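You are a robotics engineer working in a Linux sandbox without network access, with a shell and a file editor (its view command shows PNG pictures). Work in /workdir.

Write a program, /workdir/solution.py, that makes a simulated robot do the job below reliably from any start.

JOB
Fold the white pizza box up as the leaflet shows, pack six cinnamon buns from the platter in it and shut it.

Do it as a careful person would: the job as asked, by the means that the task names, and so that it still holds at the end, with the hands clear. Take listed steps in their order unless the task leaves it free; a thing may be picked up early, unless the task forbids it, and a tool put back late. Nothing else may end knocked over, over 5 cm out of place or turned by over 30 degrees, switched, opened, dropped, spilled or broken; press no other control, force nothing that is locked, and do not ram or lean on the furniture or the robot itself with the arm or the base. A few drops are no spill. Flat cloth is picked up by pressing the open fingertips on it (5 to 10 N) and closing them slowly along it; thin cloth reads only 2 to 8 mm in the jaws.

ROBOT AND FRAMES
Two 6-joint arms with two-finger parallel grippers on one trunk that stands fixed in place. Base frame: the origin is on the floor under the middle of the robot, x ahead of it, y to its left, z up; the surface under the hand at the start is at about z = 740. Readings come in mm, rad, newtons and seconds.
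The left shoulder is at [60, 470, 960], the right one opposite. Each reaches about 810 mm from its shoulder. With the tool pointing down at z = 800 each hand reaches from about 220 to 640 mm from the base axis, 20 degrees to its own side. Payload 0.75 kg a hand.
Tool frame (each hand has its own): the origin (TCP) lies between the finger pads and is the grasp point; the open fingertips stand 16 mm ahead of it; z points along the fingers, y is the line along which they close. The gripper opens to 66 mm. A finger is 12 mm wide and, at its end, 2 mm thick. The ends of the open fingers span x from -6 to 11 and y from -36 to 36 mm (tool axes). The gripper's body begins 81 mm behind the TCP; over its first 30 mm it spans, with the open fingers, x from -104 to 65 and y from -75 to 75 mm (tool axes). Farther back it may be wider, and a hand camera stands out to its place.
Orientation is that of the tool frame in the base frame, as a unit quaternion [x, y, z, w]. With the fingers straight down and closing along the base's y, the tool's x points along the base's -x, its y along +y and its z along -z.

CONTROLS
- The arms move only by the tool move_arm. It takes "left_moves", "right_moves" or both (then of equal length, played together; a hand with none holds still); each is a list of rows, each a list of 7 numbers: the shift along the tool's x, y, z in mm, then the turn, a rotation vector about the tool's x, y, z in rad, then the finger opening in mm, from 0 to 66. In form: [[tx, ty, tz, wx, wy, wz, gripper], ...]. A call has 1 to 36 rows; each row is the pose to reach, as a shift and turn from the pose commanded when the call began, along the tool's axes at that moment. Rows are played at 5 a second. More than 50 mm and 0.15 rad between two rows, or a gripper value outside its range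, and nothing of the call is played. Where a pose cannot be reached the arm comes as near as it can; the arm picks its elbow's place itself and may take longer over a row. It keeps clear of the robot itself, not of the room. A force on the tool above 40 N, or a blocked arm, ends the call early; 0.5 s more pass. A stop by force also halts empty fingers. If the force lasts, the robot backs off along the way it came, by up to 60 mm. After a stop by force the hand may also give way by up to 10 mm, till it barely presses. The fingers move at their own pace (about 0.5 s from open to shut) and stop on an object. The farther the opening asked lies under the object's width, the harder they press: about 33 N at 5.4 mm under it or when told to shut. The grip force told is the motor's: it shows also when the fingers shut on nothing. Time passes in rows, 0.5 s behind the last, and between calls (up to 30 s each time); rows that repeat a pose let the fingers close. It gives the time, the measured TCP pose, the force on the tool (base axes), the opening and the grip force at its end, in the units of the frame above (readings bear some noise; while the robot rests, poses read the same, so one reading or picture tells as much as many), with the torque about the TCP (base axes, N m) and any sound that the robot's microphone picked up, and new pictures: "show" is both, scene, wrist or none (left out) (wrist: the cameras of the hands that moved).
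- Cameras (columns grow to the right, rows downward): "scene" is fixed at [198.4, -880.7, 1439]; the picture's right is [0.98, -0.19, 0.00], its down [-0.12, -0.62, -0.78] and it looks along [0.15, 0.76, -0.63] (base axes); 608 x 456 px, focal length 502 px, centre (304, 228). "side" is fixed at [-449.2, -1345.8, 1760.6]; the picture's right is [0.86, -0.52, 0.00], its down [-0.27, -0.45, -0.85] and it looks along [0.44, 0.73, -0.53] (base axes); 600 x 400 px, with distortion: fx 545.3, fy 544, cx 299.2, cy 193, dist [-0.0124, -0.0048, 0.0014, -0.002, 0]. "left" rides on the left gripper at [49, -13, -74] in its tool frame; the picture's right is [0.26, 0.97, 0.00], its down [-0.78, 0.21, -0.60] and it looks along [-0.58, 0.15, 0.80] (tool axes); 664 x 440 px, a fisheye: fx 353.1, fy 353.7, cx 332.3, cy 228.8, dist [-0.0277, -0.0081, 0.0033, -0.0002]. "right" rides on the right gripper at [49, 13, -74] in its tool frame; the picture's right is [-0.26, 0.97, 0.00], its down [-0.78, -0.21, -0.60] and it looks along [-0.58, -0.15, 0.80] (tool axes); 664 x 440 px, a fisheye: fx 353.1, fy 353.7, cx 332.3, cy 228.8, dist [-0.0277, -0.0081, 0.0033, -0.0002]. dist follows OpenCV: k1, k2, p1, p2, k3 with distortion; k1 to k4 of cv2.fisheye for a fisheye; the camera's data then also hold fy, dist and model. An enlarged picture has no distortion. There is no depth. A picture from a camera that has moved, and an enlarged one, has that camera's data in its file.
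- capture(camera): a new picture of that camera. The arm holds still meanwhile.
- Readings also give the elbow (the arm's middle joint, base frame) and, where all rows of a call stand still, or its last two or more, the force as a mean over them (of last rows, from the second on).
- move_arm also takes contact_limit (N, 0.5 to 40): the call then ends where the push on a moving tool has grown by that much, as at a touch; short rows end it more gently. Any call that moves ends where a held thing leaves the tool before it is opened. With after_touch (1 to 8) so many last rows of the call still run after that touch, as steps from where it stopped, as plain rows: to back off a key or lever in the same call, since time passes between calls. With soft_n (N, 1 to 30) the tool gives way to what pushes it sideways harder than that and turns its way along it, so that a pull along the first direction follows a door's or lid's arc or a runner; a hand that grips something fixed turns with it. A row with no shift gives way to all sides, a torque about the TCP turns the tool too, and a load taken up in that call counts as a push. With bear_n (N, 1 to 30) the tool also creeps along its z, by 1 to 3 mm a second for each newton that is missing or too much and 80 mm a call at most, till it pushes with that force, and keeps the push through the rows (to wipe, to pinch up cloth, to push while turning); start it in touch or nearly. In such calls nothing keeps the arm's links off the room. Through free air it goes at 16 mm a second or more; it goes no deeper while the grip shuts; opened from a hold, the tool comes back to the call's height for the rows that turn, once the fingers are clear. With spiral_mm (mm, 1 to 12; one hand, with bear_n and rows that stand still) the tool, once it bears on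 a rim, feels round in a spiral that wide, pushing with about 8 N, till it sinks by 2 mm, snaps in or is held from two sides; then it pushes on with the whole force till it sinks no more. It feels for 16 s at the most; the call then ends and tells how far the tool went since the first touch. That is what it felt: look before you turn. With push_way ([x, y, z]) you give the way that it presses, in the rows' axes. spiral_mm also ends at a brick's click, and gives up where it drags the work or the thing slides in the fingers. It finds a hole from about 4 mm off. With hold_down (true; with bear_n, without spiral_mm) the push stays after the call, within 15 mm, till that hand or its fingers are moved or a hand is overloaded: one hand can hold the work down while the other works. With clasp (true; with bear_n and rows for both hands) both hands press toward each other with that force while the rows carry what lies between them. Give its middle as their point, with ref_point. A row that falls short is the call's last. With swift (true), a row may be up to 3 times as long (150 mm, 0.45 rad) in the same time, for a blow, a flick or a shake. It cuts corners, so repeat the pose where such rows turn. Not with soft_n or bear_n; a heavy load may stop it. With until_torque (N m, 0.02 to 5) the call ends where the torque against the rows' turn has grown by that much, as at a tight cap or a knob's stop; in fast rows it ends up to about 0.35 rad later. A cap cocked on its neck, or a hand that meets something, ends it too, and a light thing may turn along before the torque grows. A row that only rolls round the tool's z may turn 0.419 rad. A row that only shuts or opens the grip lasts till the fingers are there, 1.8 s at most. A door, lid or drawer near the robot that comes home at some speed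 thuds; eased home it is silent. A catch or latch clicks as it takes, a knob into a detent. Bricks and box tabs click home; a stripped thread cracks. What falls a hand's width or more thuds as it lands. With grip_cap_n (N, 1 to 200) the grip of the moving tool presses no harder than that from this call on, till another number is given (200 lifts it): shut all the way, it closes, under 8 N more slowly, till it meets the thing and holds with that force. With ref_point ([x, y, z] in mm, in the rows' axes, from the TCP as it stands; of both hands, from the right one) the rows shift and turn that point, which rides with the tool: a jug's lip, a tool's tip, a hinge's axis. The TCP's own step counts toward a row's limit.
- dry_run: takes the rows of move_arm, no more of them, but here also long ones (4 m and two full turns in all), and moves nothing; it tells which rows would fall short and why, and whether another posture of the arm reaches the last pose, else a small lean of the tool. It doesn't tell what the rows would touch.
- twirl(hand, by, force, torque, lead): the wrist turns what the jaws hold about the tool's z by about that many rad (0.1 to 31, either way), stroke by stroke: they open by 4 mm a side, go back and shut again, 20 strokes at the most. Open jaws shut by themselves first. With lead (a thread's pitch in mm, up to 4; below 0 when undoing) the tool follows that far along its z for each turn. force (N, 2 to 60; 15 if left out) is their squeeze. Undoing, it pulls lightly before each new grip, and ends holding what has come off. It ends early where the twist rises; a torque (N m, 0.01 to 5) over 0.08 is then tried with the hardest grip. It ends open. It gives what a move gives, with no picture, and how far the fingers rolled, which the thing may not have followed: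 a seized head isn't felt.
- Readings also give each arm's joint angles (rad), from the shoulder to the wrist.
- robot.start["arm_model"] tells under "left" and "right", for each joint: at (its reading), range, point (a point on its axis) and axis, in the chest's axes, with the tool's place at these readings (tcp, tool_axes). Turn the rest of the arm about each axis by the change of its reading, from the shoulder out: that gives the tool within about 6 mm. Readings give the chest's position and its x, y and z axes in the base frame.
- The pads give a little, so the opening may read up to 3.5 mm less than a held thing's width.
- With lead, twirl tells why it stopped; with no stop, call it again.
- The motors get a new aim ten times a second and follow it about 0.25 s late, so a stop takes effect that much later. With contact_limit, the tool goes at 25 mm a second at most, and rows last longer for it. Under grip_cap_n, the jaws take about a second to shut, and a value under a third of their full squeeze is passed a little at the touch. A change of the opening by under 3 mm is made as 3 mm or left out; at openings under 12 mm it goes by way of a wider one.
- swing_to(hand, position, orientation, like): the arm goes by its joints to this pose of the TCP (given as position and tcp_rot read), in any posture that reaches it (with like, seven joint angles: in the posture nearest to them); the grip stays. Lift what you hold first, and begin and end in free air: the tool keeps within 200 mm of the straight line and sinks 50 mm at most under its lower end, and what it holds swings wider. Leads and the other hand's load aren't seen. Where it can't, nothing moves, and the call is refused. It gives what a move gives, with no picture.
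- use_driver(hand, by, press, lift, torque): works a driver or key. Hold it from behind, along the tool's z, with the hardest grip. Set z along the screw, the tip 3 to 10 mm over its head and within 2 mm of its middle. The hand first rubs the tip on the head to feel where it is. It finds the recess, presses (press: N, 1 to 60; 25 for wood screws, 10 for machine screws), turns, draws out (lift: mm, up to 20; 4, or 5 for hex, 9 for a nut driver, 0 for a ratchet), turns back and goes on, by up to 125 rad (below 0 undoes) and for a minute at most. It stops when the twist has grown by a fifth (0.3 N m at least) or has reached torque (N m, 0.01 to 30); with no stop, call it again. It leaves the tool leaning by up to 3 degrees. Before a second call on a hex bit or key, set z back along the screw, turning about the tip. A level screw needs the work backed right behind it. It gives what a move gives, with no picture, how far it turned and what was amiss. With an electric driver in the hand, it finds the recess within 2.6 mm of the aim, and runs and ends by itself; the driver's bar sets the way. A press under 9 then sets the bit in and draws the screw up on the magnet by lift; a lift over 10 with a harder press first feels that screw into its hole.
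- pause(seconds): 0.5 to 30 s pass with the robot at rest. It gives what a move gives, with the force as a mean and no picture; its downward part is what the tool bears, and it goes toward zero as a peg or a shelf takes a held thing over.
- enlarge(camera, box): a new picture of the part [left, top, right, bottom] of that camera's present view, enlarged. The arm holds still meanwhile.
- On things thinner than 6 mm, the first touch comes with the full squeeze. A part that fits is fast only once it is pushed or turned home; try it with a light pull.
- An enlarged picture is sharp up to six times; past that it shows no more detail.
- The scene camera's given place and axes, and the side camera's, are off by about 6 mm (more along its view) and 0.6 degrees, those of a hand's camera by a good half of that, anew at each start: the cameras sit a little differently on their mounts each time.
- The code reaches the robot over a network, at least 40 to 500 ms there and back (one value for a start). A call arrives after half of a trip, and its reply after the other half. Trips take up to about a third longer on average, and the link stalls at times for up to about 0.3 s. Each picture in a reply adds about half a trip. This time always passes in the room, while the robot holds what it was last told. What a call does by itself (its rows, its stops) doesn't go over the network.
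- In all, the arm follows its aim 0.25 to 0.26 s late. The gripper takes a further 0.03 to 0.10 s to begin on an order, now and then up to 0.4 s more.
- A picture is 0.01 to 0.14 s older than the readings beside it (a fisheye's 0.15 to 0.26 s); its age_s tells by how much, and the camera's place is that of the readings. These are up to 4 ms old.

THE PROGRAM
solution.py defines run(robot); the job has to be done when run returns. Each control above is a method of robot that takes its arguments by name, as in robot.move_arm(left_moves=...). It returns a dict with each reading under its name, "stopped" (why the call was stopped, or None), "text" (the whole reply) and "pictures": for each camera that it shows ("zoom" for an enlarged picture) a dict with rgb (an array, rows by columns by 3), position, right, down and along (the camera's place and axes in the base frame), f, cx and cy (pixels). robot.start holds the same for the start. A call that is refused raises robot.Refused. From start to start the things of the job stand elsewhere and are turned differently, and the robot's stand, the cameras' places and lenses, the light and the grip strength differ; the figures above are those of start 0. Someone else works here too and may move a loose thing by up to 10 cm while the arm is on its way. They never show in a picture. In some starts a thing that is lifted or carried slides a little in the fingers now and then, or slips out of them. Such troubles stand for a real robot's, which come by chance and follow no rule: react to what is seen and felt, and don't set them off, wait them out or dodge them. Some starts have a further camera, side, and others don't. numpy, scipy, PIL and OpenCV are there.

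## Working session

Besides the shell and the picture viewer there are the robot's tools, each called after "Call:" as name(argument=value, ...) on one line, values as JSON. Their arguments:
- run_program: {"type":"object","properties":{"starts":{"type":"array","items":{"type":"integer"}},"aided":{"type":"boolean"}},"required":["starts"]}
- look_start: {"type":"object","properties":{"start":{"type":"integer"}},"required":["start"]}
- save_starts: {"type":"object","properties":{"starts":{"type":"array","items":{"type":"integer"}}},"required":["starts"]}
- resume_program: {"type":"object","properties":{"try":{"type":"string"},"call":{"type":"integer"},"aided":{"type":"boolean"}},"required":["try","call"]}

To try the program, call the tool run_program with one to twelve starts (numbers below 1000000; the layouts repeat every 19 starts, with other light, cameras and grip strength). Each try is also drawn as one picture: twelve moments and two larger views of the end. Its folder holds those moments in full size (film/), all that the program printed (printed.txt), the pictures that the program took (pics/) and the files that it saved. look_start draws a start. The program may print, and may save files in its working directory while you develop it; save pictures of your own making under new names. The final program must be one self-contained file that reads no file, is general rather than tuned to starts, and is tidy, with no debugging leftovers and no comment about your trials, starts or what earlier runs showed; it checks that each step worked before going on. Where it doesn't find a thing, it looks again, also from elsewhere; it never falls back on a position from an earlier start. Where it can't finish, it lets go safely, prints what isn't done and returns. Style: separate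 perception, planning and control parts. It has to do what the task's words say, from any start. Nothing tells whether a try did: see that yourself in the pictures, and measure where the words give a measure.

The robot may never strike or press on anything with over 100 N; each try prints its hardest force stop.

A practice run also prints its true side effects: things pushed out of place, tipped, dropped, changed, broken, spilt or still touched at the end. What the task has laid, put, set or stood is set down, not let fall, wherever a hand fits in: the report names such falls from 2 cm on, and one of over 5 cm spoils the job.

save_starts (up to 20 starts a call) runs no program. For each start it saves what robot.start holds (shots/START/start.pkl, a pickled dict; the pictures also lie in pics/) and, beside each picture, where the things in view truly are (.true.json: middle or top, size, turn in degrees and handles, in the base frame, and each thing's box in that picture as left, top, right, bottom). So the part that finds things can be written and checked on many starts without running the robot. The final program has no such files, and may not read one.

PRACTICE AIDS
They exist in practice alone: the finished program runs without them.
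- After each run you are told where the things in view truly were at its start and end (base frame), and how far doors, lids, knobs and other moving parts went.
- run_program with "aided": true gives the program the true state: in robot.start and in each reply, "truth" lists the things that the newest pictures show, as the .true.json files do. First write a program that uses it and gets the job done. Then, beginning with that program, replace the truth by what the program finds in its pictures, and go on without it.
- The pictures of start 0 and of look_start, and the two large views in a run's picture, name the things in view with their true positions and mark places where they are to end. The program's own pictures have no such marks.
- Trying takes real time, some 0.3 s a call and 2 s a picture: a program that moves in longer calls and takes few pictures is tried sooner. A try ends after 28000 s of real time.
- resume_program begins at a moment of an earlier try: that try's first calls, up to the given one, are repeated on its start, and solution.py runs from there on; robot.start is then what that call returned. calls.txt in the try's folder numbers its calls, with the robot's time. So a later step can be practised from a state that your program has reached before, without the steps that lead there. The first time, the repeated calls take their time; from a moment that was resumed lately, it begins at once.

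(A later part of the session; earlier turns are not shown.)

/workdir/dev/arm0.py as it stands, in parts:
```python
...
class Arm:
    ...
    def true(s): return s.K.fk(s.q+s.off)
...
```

```bash
cd /workdir && cat src/b_perception.py
```

```text
# ======================================================================================
# Perception
# ======================================================================================

WORK_AREA = Grid((120, 820), (-760, 380), 3.0)


def given_place(picture):
    u, _, v = np.linalg.svd(np.stack([picture["right"], picture["down"], picture["along"]], 1))
    return pose(picture["position"], u @ v)


class Picture:
    """A picture with its lens and with the place of its camera in the base frame."""

    def __init__(self, data, place=None, fingers=()):
        self.place = given_place(data) if place is None else place
        self.fisheye = data.get("model") == "fisheye"
        self.lens = np.array([data["f"], data.get("fy", data["f"])])
        self.centre = np.array([data["cx"], data["cy"]]) - 0.5
        self.distortion = np.asarray(data.get("dist", np.zeros(5)), float)
        self.rgb = gaussian_filter(np.asarray(data["rgb"], np.float32), (0.7, 0.7, 0))
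        whiteness = self.rgb[..., 2] - 0.45 * self.rgb[..., 0]
        self.whiteness = whiteness / max(np.percentile(whiteness, 95), 10)
        spread = self.rgb[..., 0] - self.rgb[..., 2]
        dark = (self.rgb.max(-1) < 0.33 * np.percentile(self.rgb.max(-1), 90)) & (spread < 0.3 * self.rgb[..., 0] + 3)
        hidden = cv2.erode(dark.astype(np.uint8), np.ones((7, 7)))
        for corners in fingers:
            cv2.fillConvexPoly(hidden, cv2.convexHull(np.int32(self.pixels(corners))), 1)
        self.hidden = cv2.dilate(hidden, np.ones((13, 13)))

    def pixels(self, points, place=None):
        x, y, z = np.moveaxis(carry(np.linalg.inv(self.place if place is None else place), points), -1, 0)
        k = self.distortion
        if self.fisheye:
            radius = np.hypot(x, y) + 1e-9
            angle = np.minimum(np.arctan2(radius, z), 1.45)
            scale = angle * np.polyval([*k[3::-1], 1], angle ** 2) / radius
            x, y = x * scale, y * scale
        else:
            x, y = (np.clip(c / np.maximum(z, 1e-3), -1.2, 1.2) for c in (x, y))
            square = x * x + y * y
            scale = np.polyval([k[4], k[1], k[0], 1], square)
            x, y = (x * scale + 2 * k[2] * x * y + k[3] * (square + 2 * x * x),
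                    y * scale + k[2] * (square + 2 * y * y) + 2 * k[3] * x * y)
        return np.stack([x, y], -1) * self.lens + self.centre

    @staticmethod
    def sample(image, pixels, order=1, outside=0):
        return map_coordinates(image, [pixels[..., 1], pixels[..., 0]], order=order, cval=outside)

    def shows(self, pixels):
        return self.sample(self.hidden, pixels, 0, 1) == 0

    def from_above(self, grid, height):
        """The picture laid on a level plane, and a mask of the cells that it shows."""
        pixels = self.pixels(grid.points(height)).astype(np.float32)
        return cv2.remap(self.rgb, pixels[..., 0], pixels[..., 1], cv2.INTER_LINEAR), self.shows(pixels)

    def steps(self, image, pixels, normals, reach):
        """Where the image falls most steeply along each normal: the distance and the fall."""
        along = np.arange(-reach - 1, reach + 1.01, 0.5)
        probes = pixels[:, None] + normals[:, None] * along[:, None]
        values = self.sample(image, probes)
        fall = (values[:, :-2] - values[:, 2:]) * (1 - 0.4 * (along[1:-1] / reach) ** 2)
        best, row = np.clip(fall.argmax(1), 1, fall.shape[1] - 2), np.arange(len(fall))
        before, peak, after = (fall[row, best + k] for k in (-1, 0, 1))
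        shift = np.clip((before - after) / (2 * (before - 2 * peak + after) - 1e-9), -1, 1)
        return along[1:-1][best] + shift / 2, np.where(peak >= np.maximum(before, after), peak, 0)


def pixel_normals(picture, points, tangents, toward):
    """The pixels of edge points, and the edges' normals there, on the side of the given vectors."""
    pixels = picture.pixels(points)
    normals = unit((picture.pixels(points + 0.1 * tangents) - pixels)[:, ::-1] * [1, -1])
    sides = np.sum(normals * (picture.pixels(points + 0.1 * toward) - pixels), 1)
    return pixels, normals * np.where(sides < 0, -1, 1)[:, None]


class Edges:
    """The points of the box's edges that a picture should show between white card and anything else."""

    def __init__(self, picture, box, names=PANELS):
        frames, eye, panels = box.panel_frames(), picture.place[:3, 3], [PANELS[name] for name in names]
        owners = np.concatenate([[panel.name] * len(panel.points) for panel in panels])
        local = np.concatenate([panel.points for panel in panels])
        in_hole = np.concatenate([panel.in_hole for panel in panels])
        points = np.concatenate([carry(frames[panel.name], panel.points) for panel in panels])
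        tangents = np.concatenate([panel.tangents @ frames[panel.name][:3, :3].T for panel in panels])
        outward = np.concatenate([panel.normals @ frames[panel.name][:3, :3].T for panel in panels])
        rays, distance = unit(points - eye), np.linalg.norm(points - eye, axis=1)
        across = unit(np.cross(rays, tangents))
        across *= np.where(np.sum(across * outward, 1) < 0, -1, 1)[:, None]
        near_in, white_in = box.first_hits(eye, rays - across * 0.4 / picture.lens[0])
        near_out, white_out = box.first_hits(eye, rays + across * 0.4 / picture.lens[0])
        white_out &= ~in_hole
        in_view = (np.minimum(near_in, near_out) > distance - 6) & (box.first_hits(eye, rays)[0] > distance - 1)
        pixels, normals = pixel_normals(picture, points, tangents, across * np.where(white_in, 1, -1)[:, None])
        keep = (white_in != white_out) & in_view & picture.shows(pixels)
        self.picture, self.owners, self.local = picture, owners[keep], local[keep]
        self.points, self.pixels, self.normals = points[keep], pixels[keep], normals[keep]

    def points_of(self, box):
        frames, points = box.panel_frames(), np.zeros_like(self.local)
        for name in set(self.owners):
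            points[self.owners == name] = carry(frames[name], self.local[self.owners == name])
        return points

    def contrast(self, pixels, width):
        """How much whiter the picture is on the card's side of each point, from 0 to 1."""
        inside, outside = (self.picture.sample(self.picture.whiteness, pixels + k * width * self.normals, 0)
                           for k in (-1, 1))
        drop = (inside - outside) / np.maximum(inside, 0.3)
        return np.where(self.picture.shows(pixels), np.clip((drop - 0.15) / 0.35, 0, 1), 0.3)

    def measure(self, reach):
        """How far the picture's edges lie from the points, and which were found."""
        offsets, fall = self.picture.steps(self.picture.whiteness, self.pixels, self.normals, reach)
        return offsets, (fall > 0.04) & self.picture.shows(self.pixels + self.normals * offsets[:, None])

    def agreement(self, tolerance=1.2):
        offsets, found = self.measure(3)
        return found & (abs(offsets) < tolerance)


def fit_edges(picture, box, hinges, spread, reaches):
    """Fit the camera's place (6 numbers), the box's place (3) and some hinges to the picture's edges.

    `spread` is how far each number may be off. Returns the box, the camera's place and the covariance.
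    """
    place, spread = picture.place, np.asarray(spread, float)

    def state(change):
        change = change * spread
        angles = {name: box.angles[name] + c for name, c in zip(hinges, change[9:])}
        moved = box.moved(box.x + change[6], box.y + change[7], box.yaw + change[8]).bent(angles)
        return moved, place @ from_twist(change[:6])

    change, information = np.zeros(len(spread)), np.eye(len(spread))
    for reach in reaches:
        current, picture.place = state(change)
        edges = Edges(picture, current)
        offsets, found = edges.measure(reach)

        def shifts(trial):
            moved, camera = state(trial)
            return np.sum((picture.pixels(edges.points_of(moved), camera) - edges.pixels) * edges.normals, 1)

        slopes = np.stack([shifts(change + 0.01 * axis) / 0.01 for axis in np.eye(len(change))], 1)
        step, scale = np.zeros(len(change)), max(0.4, reach / 4)
        for _ in range(5):
            weights = found / (scale ** 2 + (slopes @ step - offsets) ** 2) / 4
            information = slopes.T @ (slopes * weights[:, None]) + np.eye(len(change))
            step = np.linalg.solve(information, slopes.T @ (weights * offsets) - change)
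        change = change + step
    fitted, picture.place = state(change)
    return fitted, picture.place, np.linalg.inv(information) * np.outer(spread, spread)


def search_place(picture, box, names, shift, turn, count=8):
    """The place near the given one at which the named panels best match the picture."""
    edges = Edges(picture, box, names)
    local = carry(np.linalg.inv(box.frame), edges.points)
    shifts = np.array(list(itertools.product(*[np.linspace(-shift, shift, 2 * count + 1)] * 2, [0])))
    width = max(2.0, 0.7 * shift / count * picture.lens[0] / np.linalg.norm(box.frame[:3, 3] - picture.place[:3, 3]))
    best, best_score = box, -1
    for yaw in box.yaw + np.linspace(-turn, turn, 2 * count + 1):
        points = carry(on_table(box.x, box.y, yaw), local) + shifts[:, None]
        scores = edges.contrast(picture.pixels(points), width).sum(1)
        if scores.max() > best_score:
            best_score, (x, y, _) = scores.max(), shifts[scores.argmax()]
            best = box.moved(box.x + x, box.y + y, yaw)
    return best


def search_angle(picture, box, hinge):
    """The box with the angle of this hinge that best matches the picture. The inner wall bends with the wall top."""
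    def bent(angle, share):
        return box.bent({hinge: (1 - share) * angle, **({"wall top": share * angle} if share else {})})

    def score(candidate, width):
        edges = Edges(picture, bent(*candidate), hanging_on([hinge]))
        return np.sum(np.maximum(edges.contrast(edges.pixels, width), edges.contrast(edges.pixels, 2)) - 0.4)

    shares = (0.1, 0.3, 0.5) if hinge == "inner wall" else (0,)
    rough = sorted(itertools.product(range(0, 113, 4), shares[::2]), key=lambda candidate: -score(candidate, 5))[:2]
    fine = {(angle + step, share) for angle, _ in rough for step in range(-2, 3) for share in shares}
    best = max(fine, key=lambda candidate: score(candidate, 2))
    return bent(*best) if score(best, 2) > 3 else box


def track_box(picture, box, worked=(), shift=20, turn=5):
    """The box as a picture shows it, given roughly where it is; None if the picture doesn't match.

    The hinges named in `worked` may have any angle and have to be in sight. Beside the box comes the
    frame in which the hand that took the picture will meet it.
    """
    place, camera_and_box = picture.place, [1.0] * 3 + [0.002] * 3 + [8, 8, 2]
    box = search_place(picture, box, [name for name in PANELS if name not in hanging_on(worked)], shift, turn)
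    doubtful = list(worked)
    for attempt in range(2):
        for hinge in doubtful:
            box = search_angle(picture, box, hinge)
        loose = [name for name in HINGES if name in worked or box.angles[name]
                 or name.endswith("ear") and box.angles[PANELS[name].parent] > 60]
        box = fit_edges(picture, box, loose, camera_and_box + [4] * len(loose), (max(6, shift / 4), 5, 4, 3, 2))[0]
        edges = Edges(picture, box)
        agreement = edges.agreement()
        votes = {name: agreement[edges.owners == name] for name in loose if name != "wall top"}
        doubtful = [name for name in votes if len(votes[name]) > 5 and votes[name].mean() < 0.35]
        frame, picture.place = place @ np.linalg.inv(picture.place) @ box.frame, place
        if not doubtful:
            break
    seen = all(agreement[np.isin(edges.owners, hanging_on([name]))].sum() > 5 for name in worked)
    return (box, frame) if seen and agreement.sum() > 25 and agreement.mean() > 0.68 else None


def card_likeness(rgb):
    """From -1 for wood to 1 for white card, by the colours of a table that shows some of both."""
    blueness = (rgb[..., 2] + 2) / (rgb[..., 0] + 2)
    lit = blueness[rgb.max(-1) > 0.5 * np.percentile(rgb.max(-1), 95)]
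    wood, card = np.percentile(lit, [20, 88])
    return np.clip((2 * blueness - wood - card) / max(card - wood, 0.1) * 2, -1, 1)


def find_blank(picture, box):
    """Look all over the table for the outline of the box. Returns the best place and its score."""
    rgb, shown = picture.from_above(WORK_AREA, TABLE + CARD)
    likeness = np.float32(card_likeness(rgb) * shown)
    patch, best, best_score = Grid((-390, 391), (-390, 391), WORK_AREA.step), box, -1
    for yaw in range(-90, 91, 2):
        turned = box.moved(0, 0, yaw)
        inside = turned.footprint(patch)
        rim = turned.footprint(patch, 14) & ~inside
        template = np.float32(inside / inside.sum() - rim / rim.sum()) / 2
        scores = cv2.filter2D(likeness, -1, template, borderType=cv2.BORDER_CONSTANT)
        if scores.max() > best_score:
            best_score, best = scores.max(), box.moved(*WORK_AREA.xy.reshape(-1, 2)[scores.argmax()], yaw)
    return best, best_score


def sight_blank(picture, box):
    """Correct the place of a camera that may be some degrees off by the outline of the flat blank.

    Returns the covariance of that place, or None if the picture doesn't match.
    """
    edges = Edges(picture, box)
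    turns = np.radians(list(itertools.product(np.arange(-9, 9.1, 1.0), np.arange(-9, 9.1, 1.0), range(-8, 9, 2))))
    places = [picture.place @ from_twist(np.r_[0, 0, 0, turn]) for turn in turns]
    picture.place = max(places, key=lambda place: edges.contrast(picture.pixels(edges.points, place), 5).sum())
    covariance = fit_edges(picture, box, [], [15] * 3 + [0.05] * 3 + [1e-3] * 3, (10, 8, 6, 4, 3, 2, 2))[2]
    agreement = Edges(picture, box).agreement()
    return covariance[:6, :6] if agreement.sum() > 80 and agreement.mean() > 0.7 else None


def finger_edges(gap):
    """Points on the outlines of the fingertips as a hand camera sees them, with tangents and outward vectors."""
    rows = []
    for s in (-1, 1):
        y = s * (gap / 2 - 0.25)
        for start, along, steps, outward in (
                ([-1.25, y, TIP_Z], [1, 0, 0], np.linspace(1.5, 8.5, 8), [0, 0, 1]),
                ([-1.25, y, TIP_Z], [-0.35, s * 0.09, -1], np.linspace(2, 24, 10), [-1, 0, 0]),
                ([8.8, y + s * 1.2, TIP_Z], [0.19, s * 0.46, -1], np.linspace(3, 24, 10), [1, s, 0])):
            rows += [(np.add(start, np.multiply(along, step)), unit(along), outward) for step in steps]
    return np.array(rows, float).transpose(1, 0, 2)


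def finger_hulls(tool, gap):
    corners = np.array([(-1.3, 0, 16), (8.8, 1.2, 16), (-27, 7, -58), (23, 36, -58), (23, 7, -58), (-20, 45, -58)])
    return [carry(tool, (corners + [0, gap / 2, 0]) * [1, s, 1]) for s in (-1, 1)]


MOUNT_SPREAD = np.array([2.5, 2.5, 5, 0.005, 0.005, 0.005])


def sight_fingers(pictures, mount, gap):
    """Find the fingertips in a hand camera's pictures. Returns a function: mount -> errors in pixels."""
< truncated lines 281-355 >
...ound; None if not seen."""
    rgb, shown = picture.from_above(WORK_AREA, PLATTER_TOP)
    level = np.log(rgb[..., 1] + 5)
    brown = (rgb[..., 0] > 1.2 * rgb[..., 1]) & shown
    patch, best, best_score = Grid((-180, 181), (-180, 181), WORK_AREA.step), None, 0.3
    for yaw in range(-90, 90, 2):
        place = on_table(0, 0, yaw)
        local = carry(np.linalg.inv(place), patch.points(TABLE))
        score = 0
        for axis, sign in itertools.product((0, 1), (-1, 1)):
            shift = sign * 5 * place[:2, axis] / WORK_AREA.step
            outer, inner = (cv2.warpAffine(np.float32(np.dstack([level, brown, shown])),
                                           np.c_[np.eye(2), -k * shift], level.shape[::-1]) for k in (1, -1))
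            step = np.clip((outer[..., 0] - inner[..., 0]) / 0.25, 0, 1) * inner[..., 1] * outer[..., 2]
            edge = np.float32((abs(sign * local[..., axis] - PLATTER[axis] / 2) < 2)
                              & (abs(local[..., 1 - axis]) < PLATTER[1 - axis] / 2))
            score = score + cv2.filter2D(step, -1, edge / edge.sum() / 4, borderType=cv2.BORDER_CONSTANT)
        score = gaussian_filter(score, 1.0)
        if score.max() > best_score:
            best_score, best = score.max(), on_table(*WORK_AREA.xy.reshape(-1, 2)[score.argmax()], yaw)
    return best


def find_buns(picture, floor, centre, reach):
    """The middles (x, y) of the buns that lie at about this height near a point, the clearest first.

    A bun shows as an orange patch whose edges, those of its spiral too, run round one point.
    """
    grid = Grid((centre[0] - reach, centre[0] + reach), (centre[1] - reach, centre[1] + reach), 1.0)
    offsets = Grid((-30, 31), (-30, 31), 1.0).xy @ [1, 1j]
    radius, around = abs(offsets), (offsets / np.maximum(abs(offsets), 1)) ** 2

    def roundness(height, inner, outer):
        rgb, shown = picture.from_above(grid, floor + height)
        slope_y, slope_x = np.gradient(np.log(rgb + 8), axis=(0, 1))
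        slope = slope_x + 1j * slope_y
        edges = np.sum(slope ** 2, -1) / (np.sum(abs(slope) ** 2, -1) + 0.04 ** 2) * shown
        ring = (radius > inner) & (radius < outer)
        orange = np.float32(shown & (rgb[..., 0] > 1.25 * rgb[..., 1]) & (rgb[..., 1] > 1.1 * rgb[..., 2]))
        return (sum(cv2.filter2D(part(edges), -1, part(around) * ring / ring.sum()) for part in (np.real, np.imag)),
                cv2.blur(orange, (30, 30)))

    spiral, orange = roundness(BUN_HEIGHT - 2, 5, 20)
    outline = roundness(BUN_HEIGHT / 2, BUN_RADIUS - 3, BUN_RADIUS + 2)[0]
    score, found = gaussian_filter(spiral + outline, 1.5) * (orange > 0.5), []
    while score.max() > 0.6:
        found.append(grid.xy.reshape(-1, 2)[score.argmax()])
        score[np.linalg.norm(grid.xy - found[-1], axis=-1) < 1.6 * BUN_RADIUS] = 0
    return np.reshape(found, (-1, 2))
```

View /workdir/start0/pics/000_scene.png

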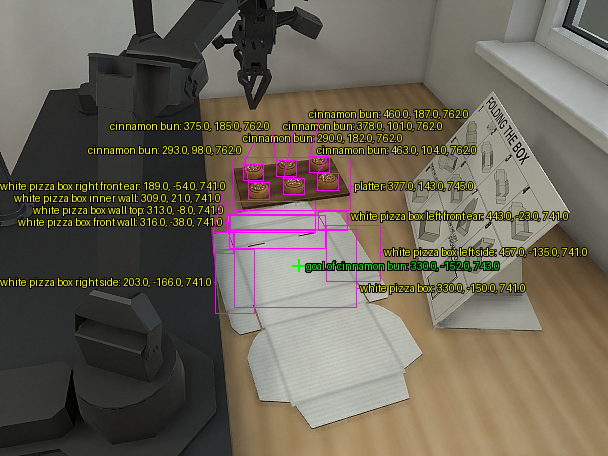

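```bash
cd /workdir && sed -n 281,357p src/b_perception.py; cat dev/M dev/L; cat dev/ed.py; ls dev/ck | tail -5; cat solution.py
```

```text
    points, tangents, outward = finger_edges(gap)
    picture = Picture({**pictures[0], "rgb": np.mean([data["rgb"] for data in pictures], 0)}, mount)
    darkness, change = -picture.rgb.mean(-1), np.zeros(6)
    for reach in (20, 12, 8, 5, 3, 3):
        picture.place = mount @ from_twist(change * MOUNT_SPREAD)
        pixels, normals = pixel_normals(picture, points, tangents, outward)
        offsets, fall = picture.steps(darkness, pixels, normals, reach)

        def errors(place):
            return (np.sum((picture.pixels(points, place) - pixels) * normals, 1) - offsets) * (fall > 3)

        change = least_squares(lambda c: np.r_[errors(mount @ from_twist(c * MOUNT_SPREAD)) / max(0.5, reach / 4), c],
                               change, loss="soft_l1").x
    return errors


def calibrate(arms, sightings, fingers, box):
    """Find each arm's joint offsets and camera mount from its sightings of the blank and of its fingertips.

    A sighting is (arm, joint readings, camera in the box frame, covariance). Returns the box and the misfit.
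    """
    joint_spread = np.radians([1.0, 0.5, 0.8, 2.5, 2.0, 2.5])
    noise = np.diag(np.r_[[0.4] * 3, [0.0012] * 3] ** 2)
    weights = [np.linalg.inv(np.linalg.cholesky(covariance + noise)) for *_, covariance in sightings]

    def unpack(x):
        parts = {arm: (part[:6] * joint_spread, arm.given_mount @ from_twist(part[6:] * MOUNT_SPREAD))
                 for arm, part in zip(arms, x[3:].reshape(-1, 12))}
        return parts, box.moved(box.x + 30 * x[0], box.y + 30 * x[1], box.yaw + 5 * x[2])

    def misfits(x):
        parts, placed = unpack(x)
        return np.array([weight @ twist_between(placed.frame @ camera,
                                                arm.kinematics.forward(joints + parts[arm][0]) @ parts[arm][1])
                         for (arm, joints, camera, _), weight in zip(sightings, weights)])

    def residuals(x):
        parts = unpack(x)[0]
        return np.concatenate([x, misfits(x).ravel()] + [fingers[arm](parts[arm][1]) / 0.7 for arm in fingers])

    solution = least_squares(residuals, np.zeros(3 + 12 * len(arms)), loss="soft_l1", f_scale=2).x
    parts, placed = unpack(solution)
    for arm in arms:
        arm.set_calibration(*parts[arm])
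    return placed, np.sqrt(np.mean(misfits(solution) ** 2, axis=1))


def standing_things(pictures, box):
    """Mask of the table's cells beside the flat blank on which something pale stands, such as the leaflet."""
    card, near = box.footprint(WORK_AREA), box.footprint(WORK_AREA, 6)
    around = box.footprint(WORK_AREA, 40) & ~near
    seen, wood = np.zeros((2, *WORK_AREA.shape))
    for picture in pictures:
        rgb, shown = picture.from_above(WORK_AREA, TABLE)
        if (shown & card).any() and (shown & around).any():
            blueness = (rgb[..., 2] + 2) / (rgb[..., 0] + 2)
            limit = 0.42 * np.median(blueness[shown & card]) + 0.58 * np.percentile(blueness[shown & around], 30)
            seen += shown
            wood += shown & (blueness < limit)
    pale = np.uint8((wood < 0.3 * seen) & ~near & (WORK_AREA.xy[..., 0] > 300))
    mask = np.zeros_like(pale)
    for outline in cv2.findContours(cv2.morphologyEx(pale, cv2.MORPH_OPEN, np.ones((5, 5))), cv2.RETR_EXTERNAL,
                                    cv2.CHAIN_APPROX_SIMPLE)[0]:
        if cv2.contourArea(outline) * WORK_AREA.step ** 2 > 2500:
            cv2.fillPoly(mask, [outline], 1)
    return mask > 0


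def platter_mask(grid, place, margin=0.0):
    local = carry(np.linalg.inv(place), grid.points(TABLE))
    return np.all(abs(local[..., :2]) < PLATTER / 2 + margin, -1)


def find_platter(picture):
    """The frame of the platter, a brown rectangle that is darker than the table all round; None if not seen."""
    rgb, shown = picture.from_above(WORK_AREA, PLATTER_TOP)
    level = np.log(rgb[..., 1] + 5)
#!/bin/bash
/workdir/dev/L ${1:-80} | sed -E 's/fw (89|90) //; s/iw 9[0-9] //; s/[lr]fe (89|90) //g; s/ wt 8[0-9]( |$)/ /; s/[lr]s (89|90) ?//g; s/wt 90\/8[0-9]//; s/iw 90\/9[0-9]//' | grep -v '^ *[~^]*$' | grep -v '^  File\|^    [a-z]'
#!/bin/bash
cd /workdir; d=$(ls -d runs/* | tail -1); echo $d; tail -n ${1:-100} $d/log.txt | grep -v '^end' | grep -v '^   tilt' | sed -E "s/ \| (${2:-zzz}) -?[0-9]+//g" | cut -c1-150
def sub(p,*pairs):
    p='/workdir/'+p; s=open(p).read()
    for a,b in pairs:
        assert s.count(a)==1,(p,a,s.count(a)); s=s.replace(a,b)
    open(p,'w').write(s)
def between(p,a,b,new):
    p='/workdir/'+p; s=open(p).read(); i=s.index(a); j=s.index(b,i) if b else len(s)
    open(p,'w').write(s[:i]+new+s[j:])
975.1_363.9_319.3.pkl
982.5_314.4_317.8.pkl
987.7_315.8_317.6.pkl
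992.6_314.1_317.0.pkl
998.3_315.8_319.5.pkl
import sys; sys.path.insert(0,'/workdir/dev')
from y import *
def run(robot):
    def p(tag,r): log(tag,r['left_position'],r['right_position'],r['right_force'],r['stopped'])
    p('R',robot.move_arm(right_moves=[[-30*i,-10*i,0,0,0,0,66] for i in (1,2,3,4,4,4)])); p('pause',robot.pause(seconds=1))
    p('L',robot.move_arm(left_moves=[[0,0,40*i,0,0,0,0] for i in range(1,8)]))
    p('L stop',robot.move_arm(left_moves=[[0,0,4*i,0,0,0,0] for i in range(1,30)])); p('pause',robot.pause(seconds=1))
    p('R zero',robot.move_arm(right_moves=[[0,0,0,0,0,0,66]]*3))
    p('R 0.1',robot.move_arm(right_moves=[[0.1,0,0,0,0,0,66]]*3))
    p('L up',robot.move_arm(left_moves=[[0,0,-20*i,0,0,0,0] for i in range(1,5)]))
```

```bash
cd /workdir && cat dev/x.py | head -90; ls shots | tr '\n' ' '; ls shots/3; python3 -c "
import json;d=json.load(open([f for f in __import__('glob').glob('shots/3/**/*.true.json',recursive=True)][0]));print(str(d)[:1500])"
```

```text
from h import *
def hold(J):
    R,L=J.right,J.left
    hands=[(L,t) for t in RollOver.key_poses()]+[(R,RollOver.HOLD)]
    J.make_room(hands); log('margin',J.room.margin(J.box,hands))
    T=J.frame@RollOver.HOLD; R.travel(raised(T,CLEAR),10); R.move(T); R.play([T]*2,push=(0,0,-20)); st(R,'hold')
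    L.travel(view_pose(L,carry(J.box.frame,[0,110,0]),rot_z(-70)@DOWN,240,30),OPEN); J.look(L)
def vh(J,A):
    F=np.linalg.inv(J.frame)@A.pose; return ' '.join('(%.0f,%.0f)'%tuple(carry(F,[TIP_X,k*A.gap/2,TIP_Z])[1:]) for k in (-1,1))
def front(J): zoom(J.robot,carry(J.box.frame,[0,80,30]),150)
def follow(J,P,tag):
    L=J.left
    for p,g in P:
        L.follow([J.frame@p],[g]); st(L,tag+' '+vh(J,L))
def raising(J):
    L=J.left; T=J.frame@RollOver.approach(); L.travel(raised(T,CLEAR),OPEN,grip_cap_n=25); L.move(T); L.settle(1.5); st(L,'down')
    J.push=np.zeros(3); follow(J,RollOver.raising(),'raise'); front(J)
def rolling(J):
    L=J.left; P=RollOver.rolling()
    follow(J,P[:4],'roll'); front(J); follow(J,P[4:7],'roll'); front(J); follow(J,P[7:],'roll'); front(J)
    L.grip(0); st(L,'squeeze'); front(J)
def release(J):
    L=J.left; L.grip(30); st(L,'open'); lift_clear(L); st(L,'up'); front(J)
def overtest(J):
    R=J.right; c=SIDES[1]
    for cap,top in ((25,152),(25,152),(200,165),(200,175)):
        R.travel(J.frame@c.hand(c.inset,0,OPEN,CLEAR),OPEN); J.look(R,[c.name])
        p=Pinch(R,J.frame,c,c.angle(J.box)); R.travel(raised(p.hand(p.tilt,p.gap),75),p.gap)
        touch_down(R,p.hand(p.tilt,p.gap),p.gap); slope=180-top; gap=(p.inset*sin(slope)+1.4)/sin(slope+40)
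        with contextlib.suppress(Stopped): p.rock((20,min(p.gap,p.inset+12),6),(40,gap,6),grip_cap_n=cap)
        st(R,'top %.0f'%gap); zoom(J.robot,carry(J.frame,[-90,0,20]),130)
        p.let_go(); lift_clear(R); zoom(J.robot,carry(J.frame,[-90,0,20]),130)

def square(J):
    for c in SIDES:
        J.hover(J.right); J.look(J.right); J.make_room([(J.right,handle(c.name))])
        with J.working(J.right): square_side(J.right,c.name,J.frame)
    J.hover(J.right); J.look(J.right,[c.name for c in SIDES])
def zero(J):
    J.box=J.box.bent({n:0. for n in HINGES if abs(J.box.angles[n])<3})
def rocktest(J):
    R=J.right; c=SIDES[1]
    for mode in ('rock','dwell','press'):
        R.travel(J.frame@c.hand(7,0,OPEN,CLEAR),OPEN); J.look(R,[c.name])
        p=Pinch(R,J.frame,c,J.box); R.travel(raised(p.hand(p.tilt,p.gap),75),p.gap); log('inset',p.inset,p.gap,p.overhang); st(R,'over')
        if mode=='rock':
            for hh in (60,50,40,25,12):
                R.move(raised(p.hand(p.tilt,p.gap),hh),p.gap); st(R,'h%d'%hh)
        touch_down(R,p.hand(p.tilt,p.gap),p.gap); slope=32; gap=(p.inset*sin(slope)+1.4)/sin(slope+42)
        with contextlib.suppress(Stopped):
            for k in range(6 if mode=='rock' else 1):
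                p.rock((20,min(p.gap,p.inset+12),6),(42,gap,6),grip_cap_n=25); st(R,'top')
                if mode=='dwell':
                    for _ in range(3): R.reading=J.robot.pause(seconds=20); st(R,'dwell')
                if mode=='press':
                    r=(p.inset-gap*cos(42))/cos(40)+3
                    def tool(a,tilt,g):
                        return J.frame@tool_pose(c.frame,[r*cos(a),0,r*sin(a)],rot_y(tilt)@c.rotation,-c.inner_finger*g)
                    R.play([tool(36,t,g) for t,g in ((36,30),(30,33),(24,36),(18,40),(12,42),(6,42),(0,42),(0,42))],[30,33,36,40,42,42,42,42],(0,0,-12)); st(R,'on')
                    for a,F in ((32,16),(28,22),(24,26),(20,28),(16,30)):
                        R.play([tool(a,0,42)]*3,42,(0,0,-F)); st(R,'press'); log(tips(R))
                    zoom(J.robot,carry(J.frame,[-90,0,20]),130)
                    R.play([tool(a,0,42) for a in (30,45,60,75)],42); break
                p.rock((34,gap+6,6),(0,OPEN,7)); st(R,'open')
        lift_clear(R); st(R,'up')
def ridge(J):
    L=J.left
    P=[RollOver.hand((88,h),inner) for h,inner in ((42,(58,90)),(41,(66,80)),(40,(72,70)),(40,(74,65)))]
    follow(J,P,'ridge'); p,g=RollOver.hand((87,39),(73,63))
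    L.play([J.frame@p]*3,g,(0,-2,-8)); st(L,'p8 '+vh(J,L))
    L.play([J.frame@p]*3,g,(0,-4,-20)); st(L,'p20 '+vh(J,L))
    L.reading=J.robot.pause(seconds=10); st(L,'wait '+vh(J,L)); front(J)
def square2(J):
    R,L=J.right,J.left
    lift_clear(R); st(R,'R up')
    for s,name in ((1,'left side'),(-1,'right side')):
        T=J.frame@tool_pose(np.eye(4),[s*(HALF_WIDTH-1),-45,24],rot_y(-s*3)@rot_x(15)@ACROSS)
        log('margin',J.room.margin(J.box,[(R,np.linalg.inv(J.frame)@T)]))
        R.travel(raised(T,CLEAR-24),56); R.move(T); R.settle(1.5); st(R,'at')
        R.grip(0,grip_cap_n=12); st(R,'grip'); R.grip(44); st(R,'open'); lift_clear(R)
    T=J.frame@RollOver.HOLD; R.travel(raised(T,CLEAR),10); R.move(T); R.play([T]*2,push=(0,0,-20)); st(R,'hold'); st(L,vh(J,L)); front(J)
def rolling2(J):
    L=J.left; L.play([L.pose]*2,L.gap,(0,-2,-6)); st(L,'ease '+vh(J,L))
    P=[RollOver.hand((87,h),inner) for h,inner in ((35,(64,52)),(34,(58,45)),(32,(59,39)),(30,(62,35)),(27,(66,31)),(25,(71,28)),(25,(77,26)))]
    for k,(p,g) in enumerate(P):
        L.follow([J.frame@p],[g]); st(L,'roll '+vh(J,L))
    front(J); L.grip(0); st(L,'squeeze'); L.reading=J.robot.pause(seconds=3); st(L,'wait'); front(J)
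def seat(J):
    L=J.left; T=L.pose; L.trim*=0; J.robot.verbose=True
    for F in (10,20,28,34):
0 1 10 11 12 13 14 15 16 17 18 2 3 4 5 6 7 8 9 pics
start.pkl
{'time_s': 0.0, 'things': [{'name': 'white pizza box', 'centre': [350.0, -173.0, 741.0], 'size': [203.0, 173.0, 3.0], 'yaw': 168.0, 'tilt': 0, 'foot_top_z': [740.0, 743.0], 'box': [232, 139, 354, 233]}, {'name': 'cinnamon bun', 'centre': [358.0, 104.0, 762.0], 'size': [50.0, 49.0, 24.0], 'yaw': -65.0, 'tilt': 0, 'foot_top_z': [750.0, 774.0], 'box': [360, 271, 389, 300]}, {'name': 'white pizza box inside', 'top': [350.0, -174.0, 743.0], 'size': [176.0, 136.0], 'yaw': 168.0}, {'name': 'cinnamon bun', 'centre': [273.0, 98.0, 762.0], 'size': [50.0, 49.0, 24.0], 'yaw': 161.0, 'tilt': 0, 'foot_top_z': [750.0, 774.0], 'box': [394, 244, 423, 272]}, {'name': 'cinnamon bun', 'centre': [437.0, 194.0, 762.0], 'size': [50.0, 49.0, 24.0], 'yaw': 2.0, 'tilt': 0, 'foot_top_z': [750.0, 774.0], 'box': [356, 337, 387, 370]}, {'name': 'cinnamon bun', 'centre': [367.0, -80.0, 755.0], 'size': [50.0, 49.0, 24.0], 'yaw': -19.0, 'tilt': 0, 'foot_top_z': [743.0, 768.0], 'box': [298, 203, 324, 228]}, {'name': 'cinnamon bun', 'centre': [443.0, 110.0, 762.0], 'size': [50.0, 49.0, 24.0], 'yaw': 69.0, 'tilt': 0, 'foot_top_z': [750.0, 774.0], 'box': [324, 299, 353, 329]}, {'name': 'cinnamon bun', 'centre': [353.0, 188.0, 762.0], 'size': [50.0, 49.0, 24.0], 'yaw': -132.0, 'tilt': 0, 'foot_top_z': [750.0, 774.0], 'box': [393, 306, 424, 337]}, {'name': 'platter', 'centre': [355.0, 146.0, 745.0], 'size': [170.0, 260.0, 10.0], 'yaw': -86.0, 'tilt': 0, 'foot_top_z': [740.0, 750.0], 'box': [302, 232, 476, 394]}, {
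```

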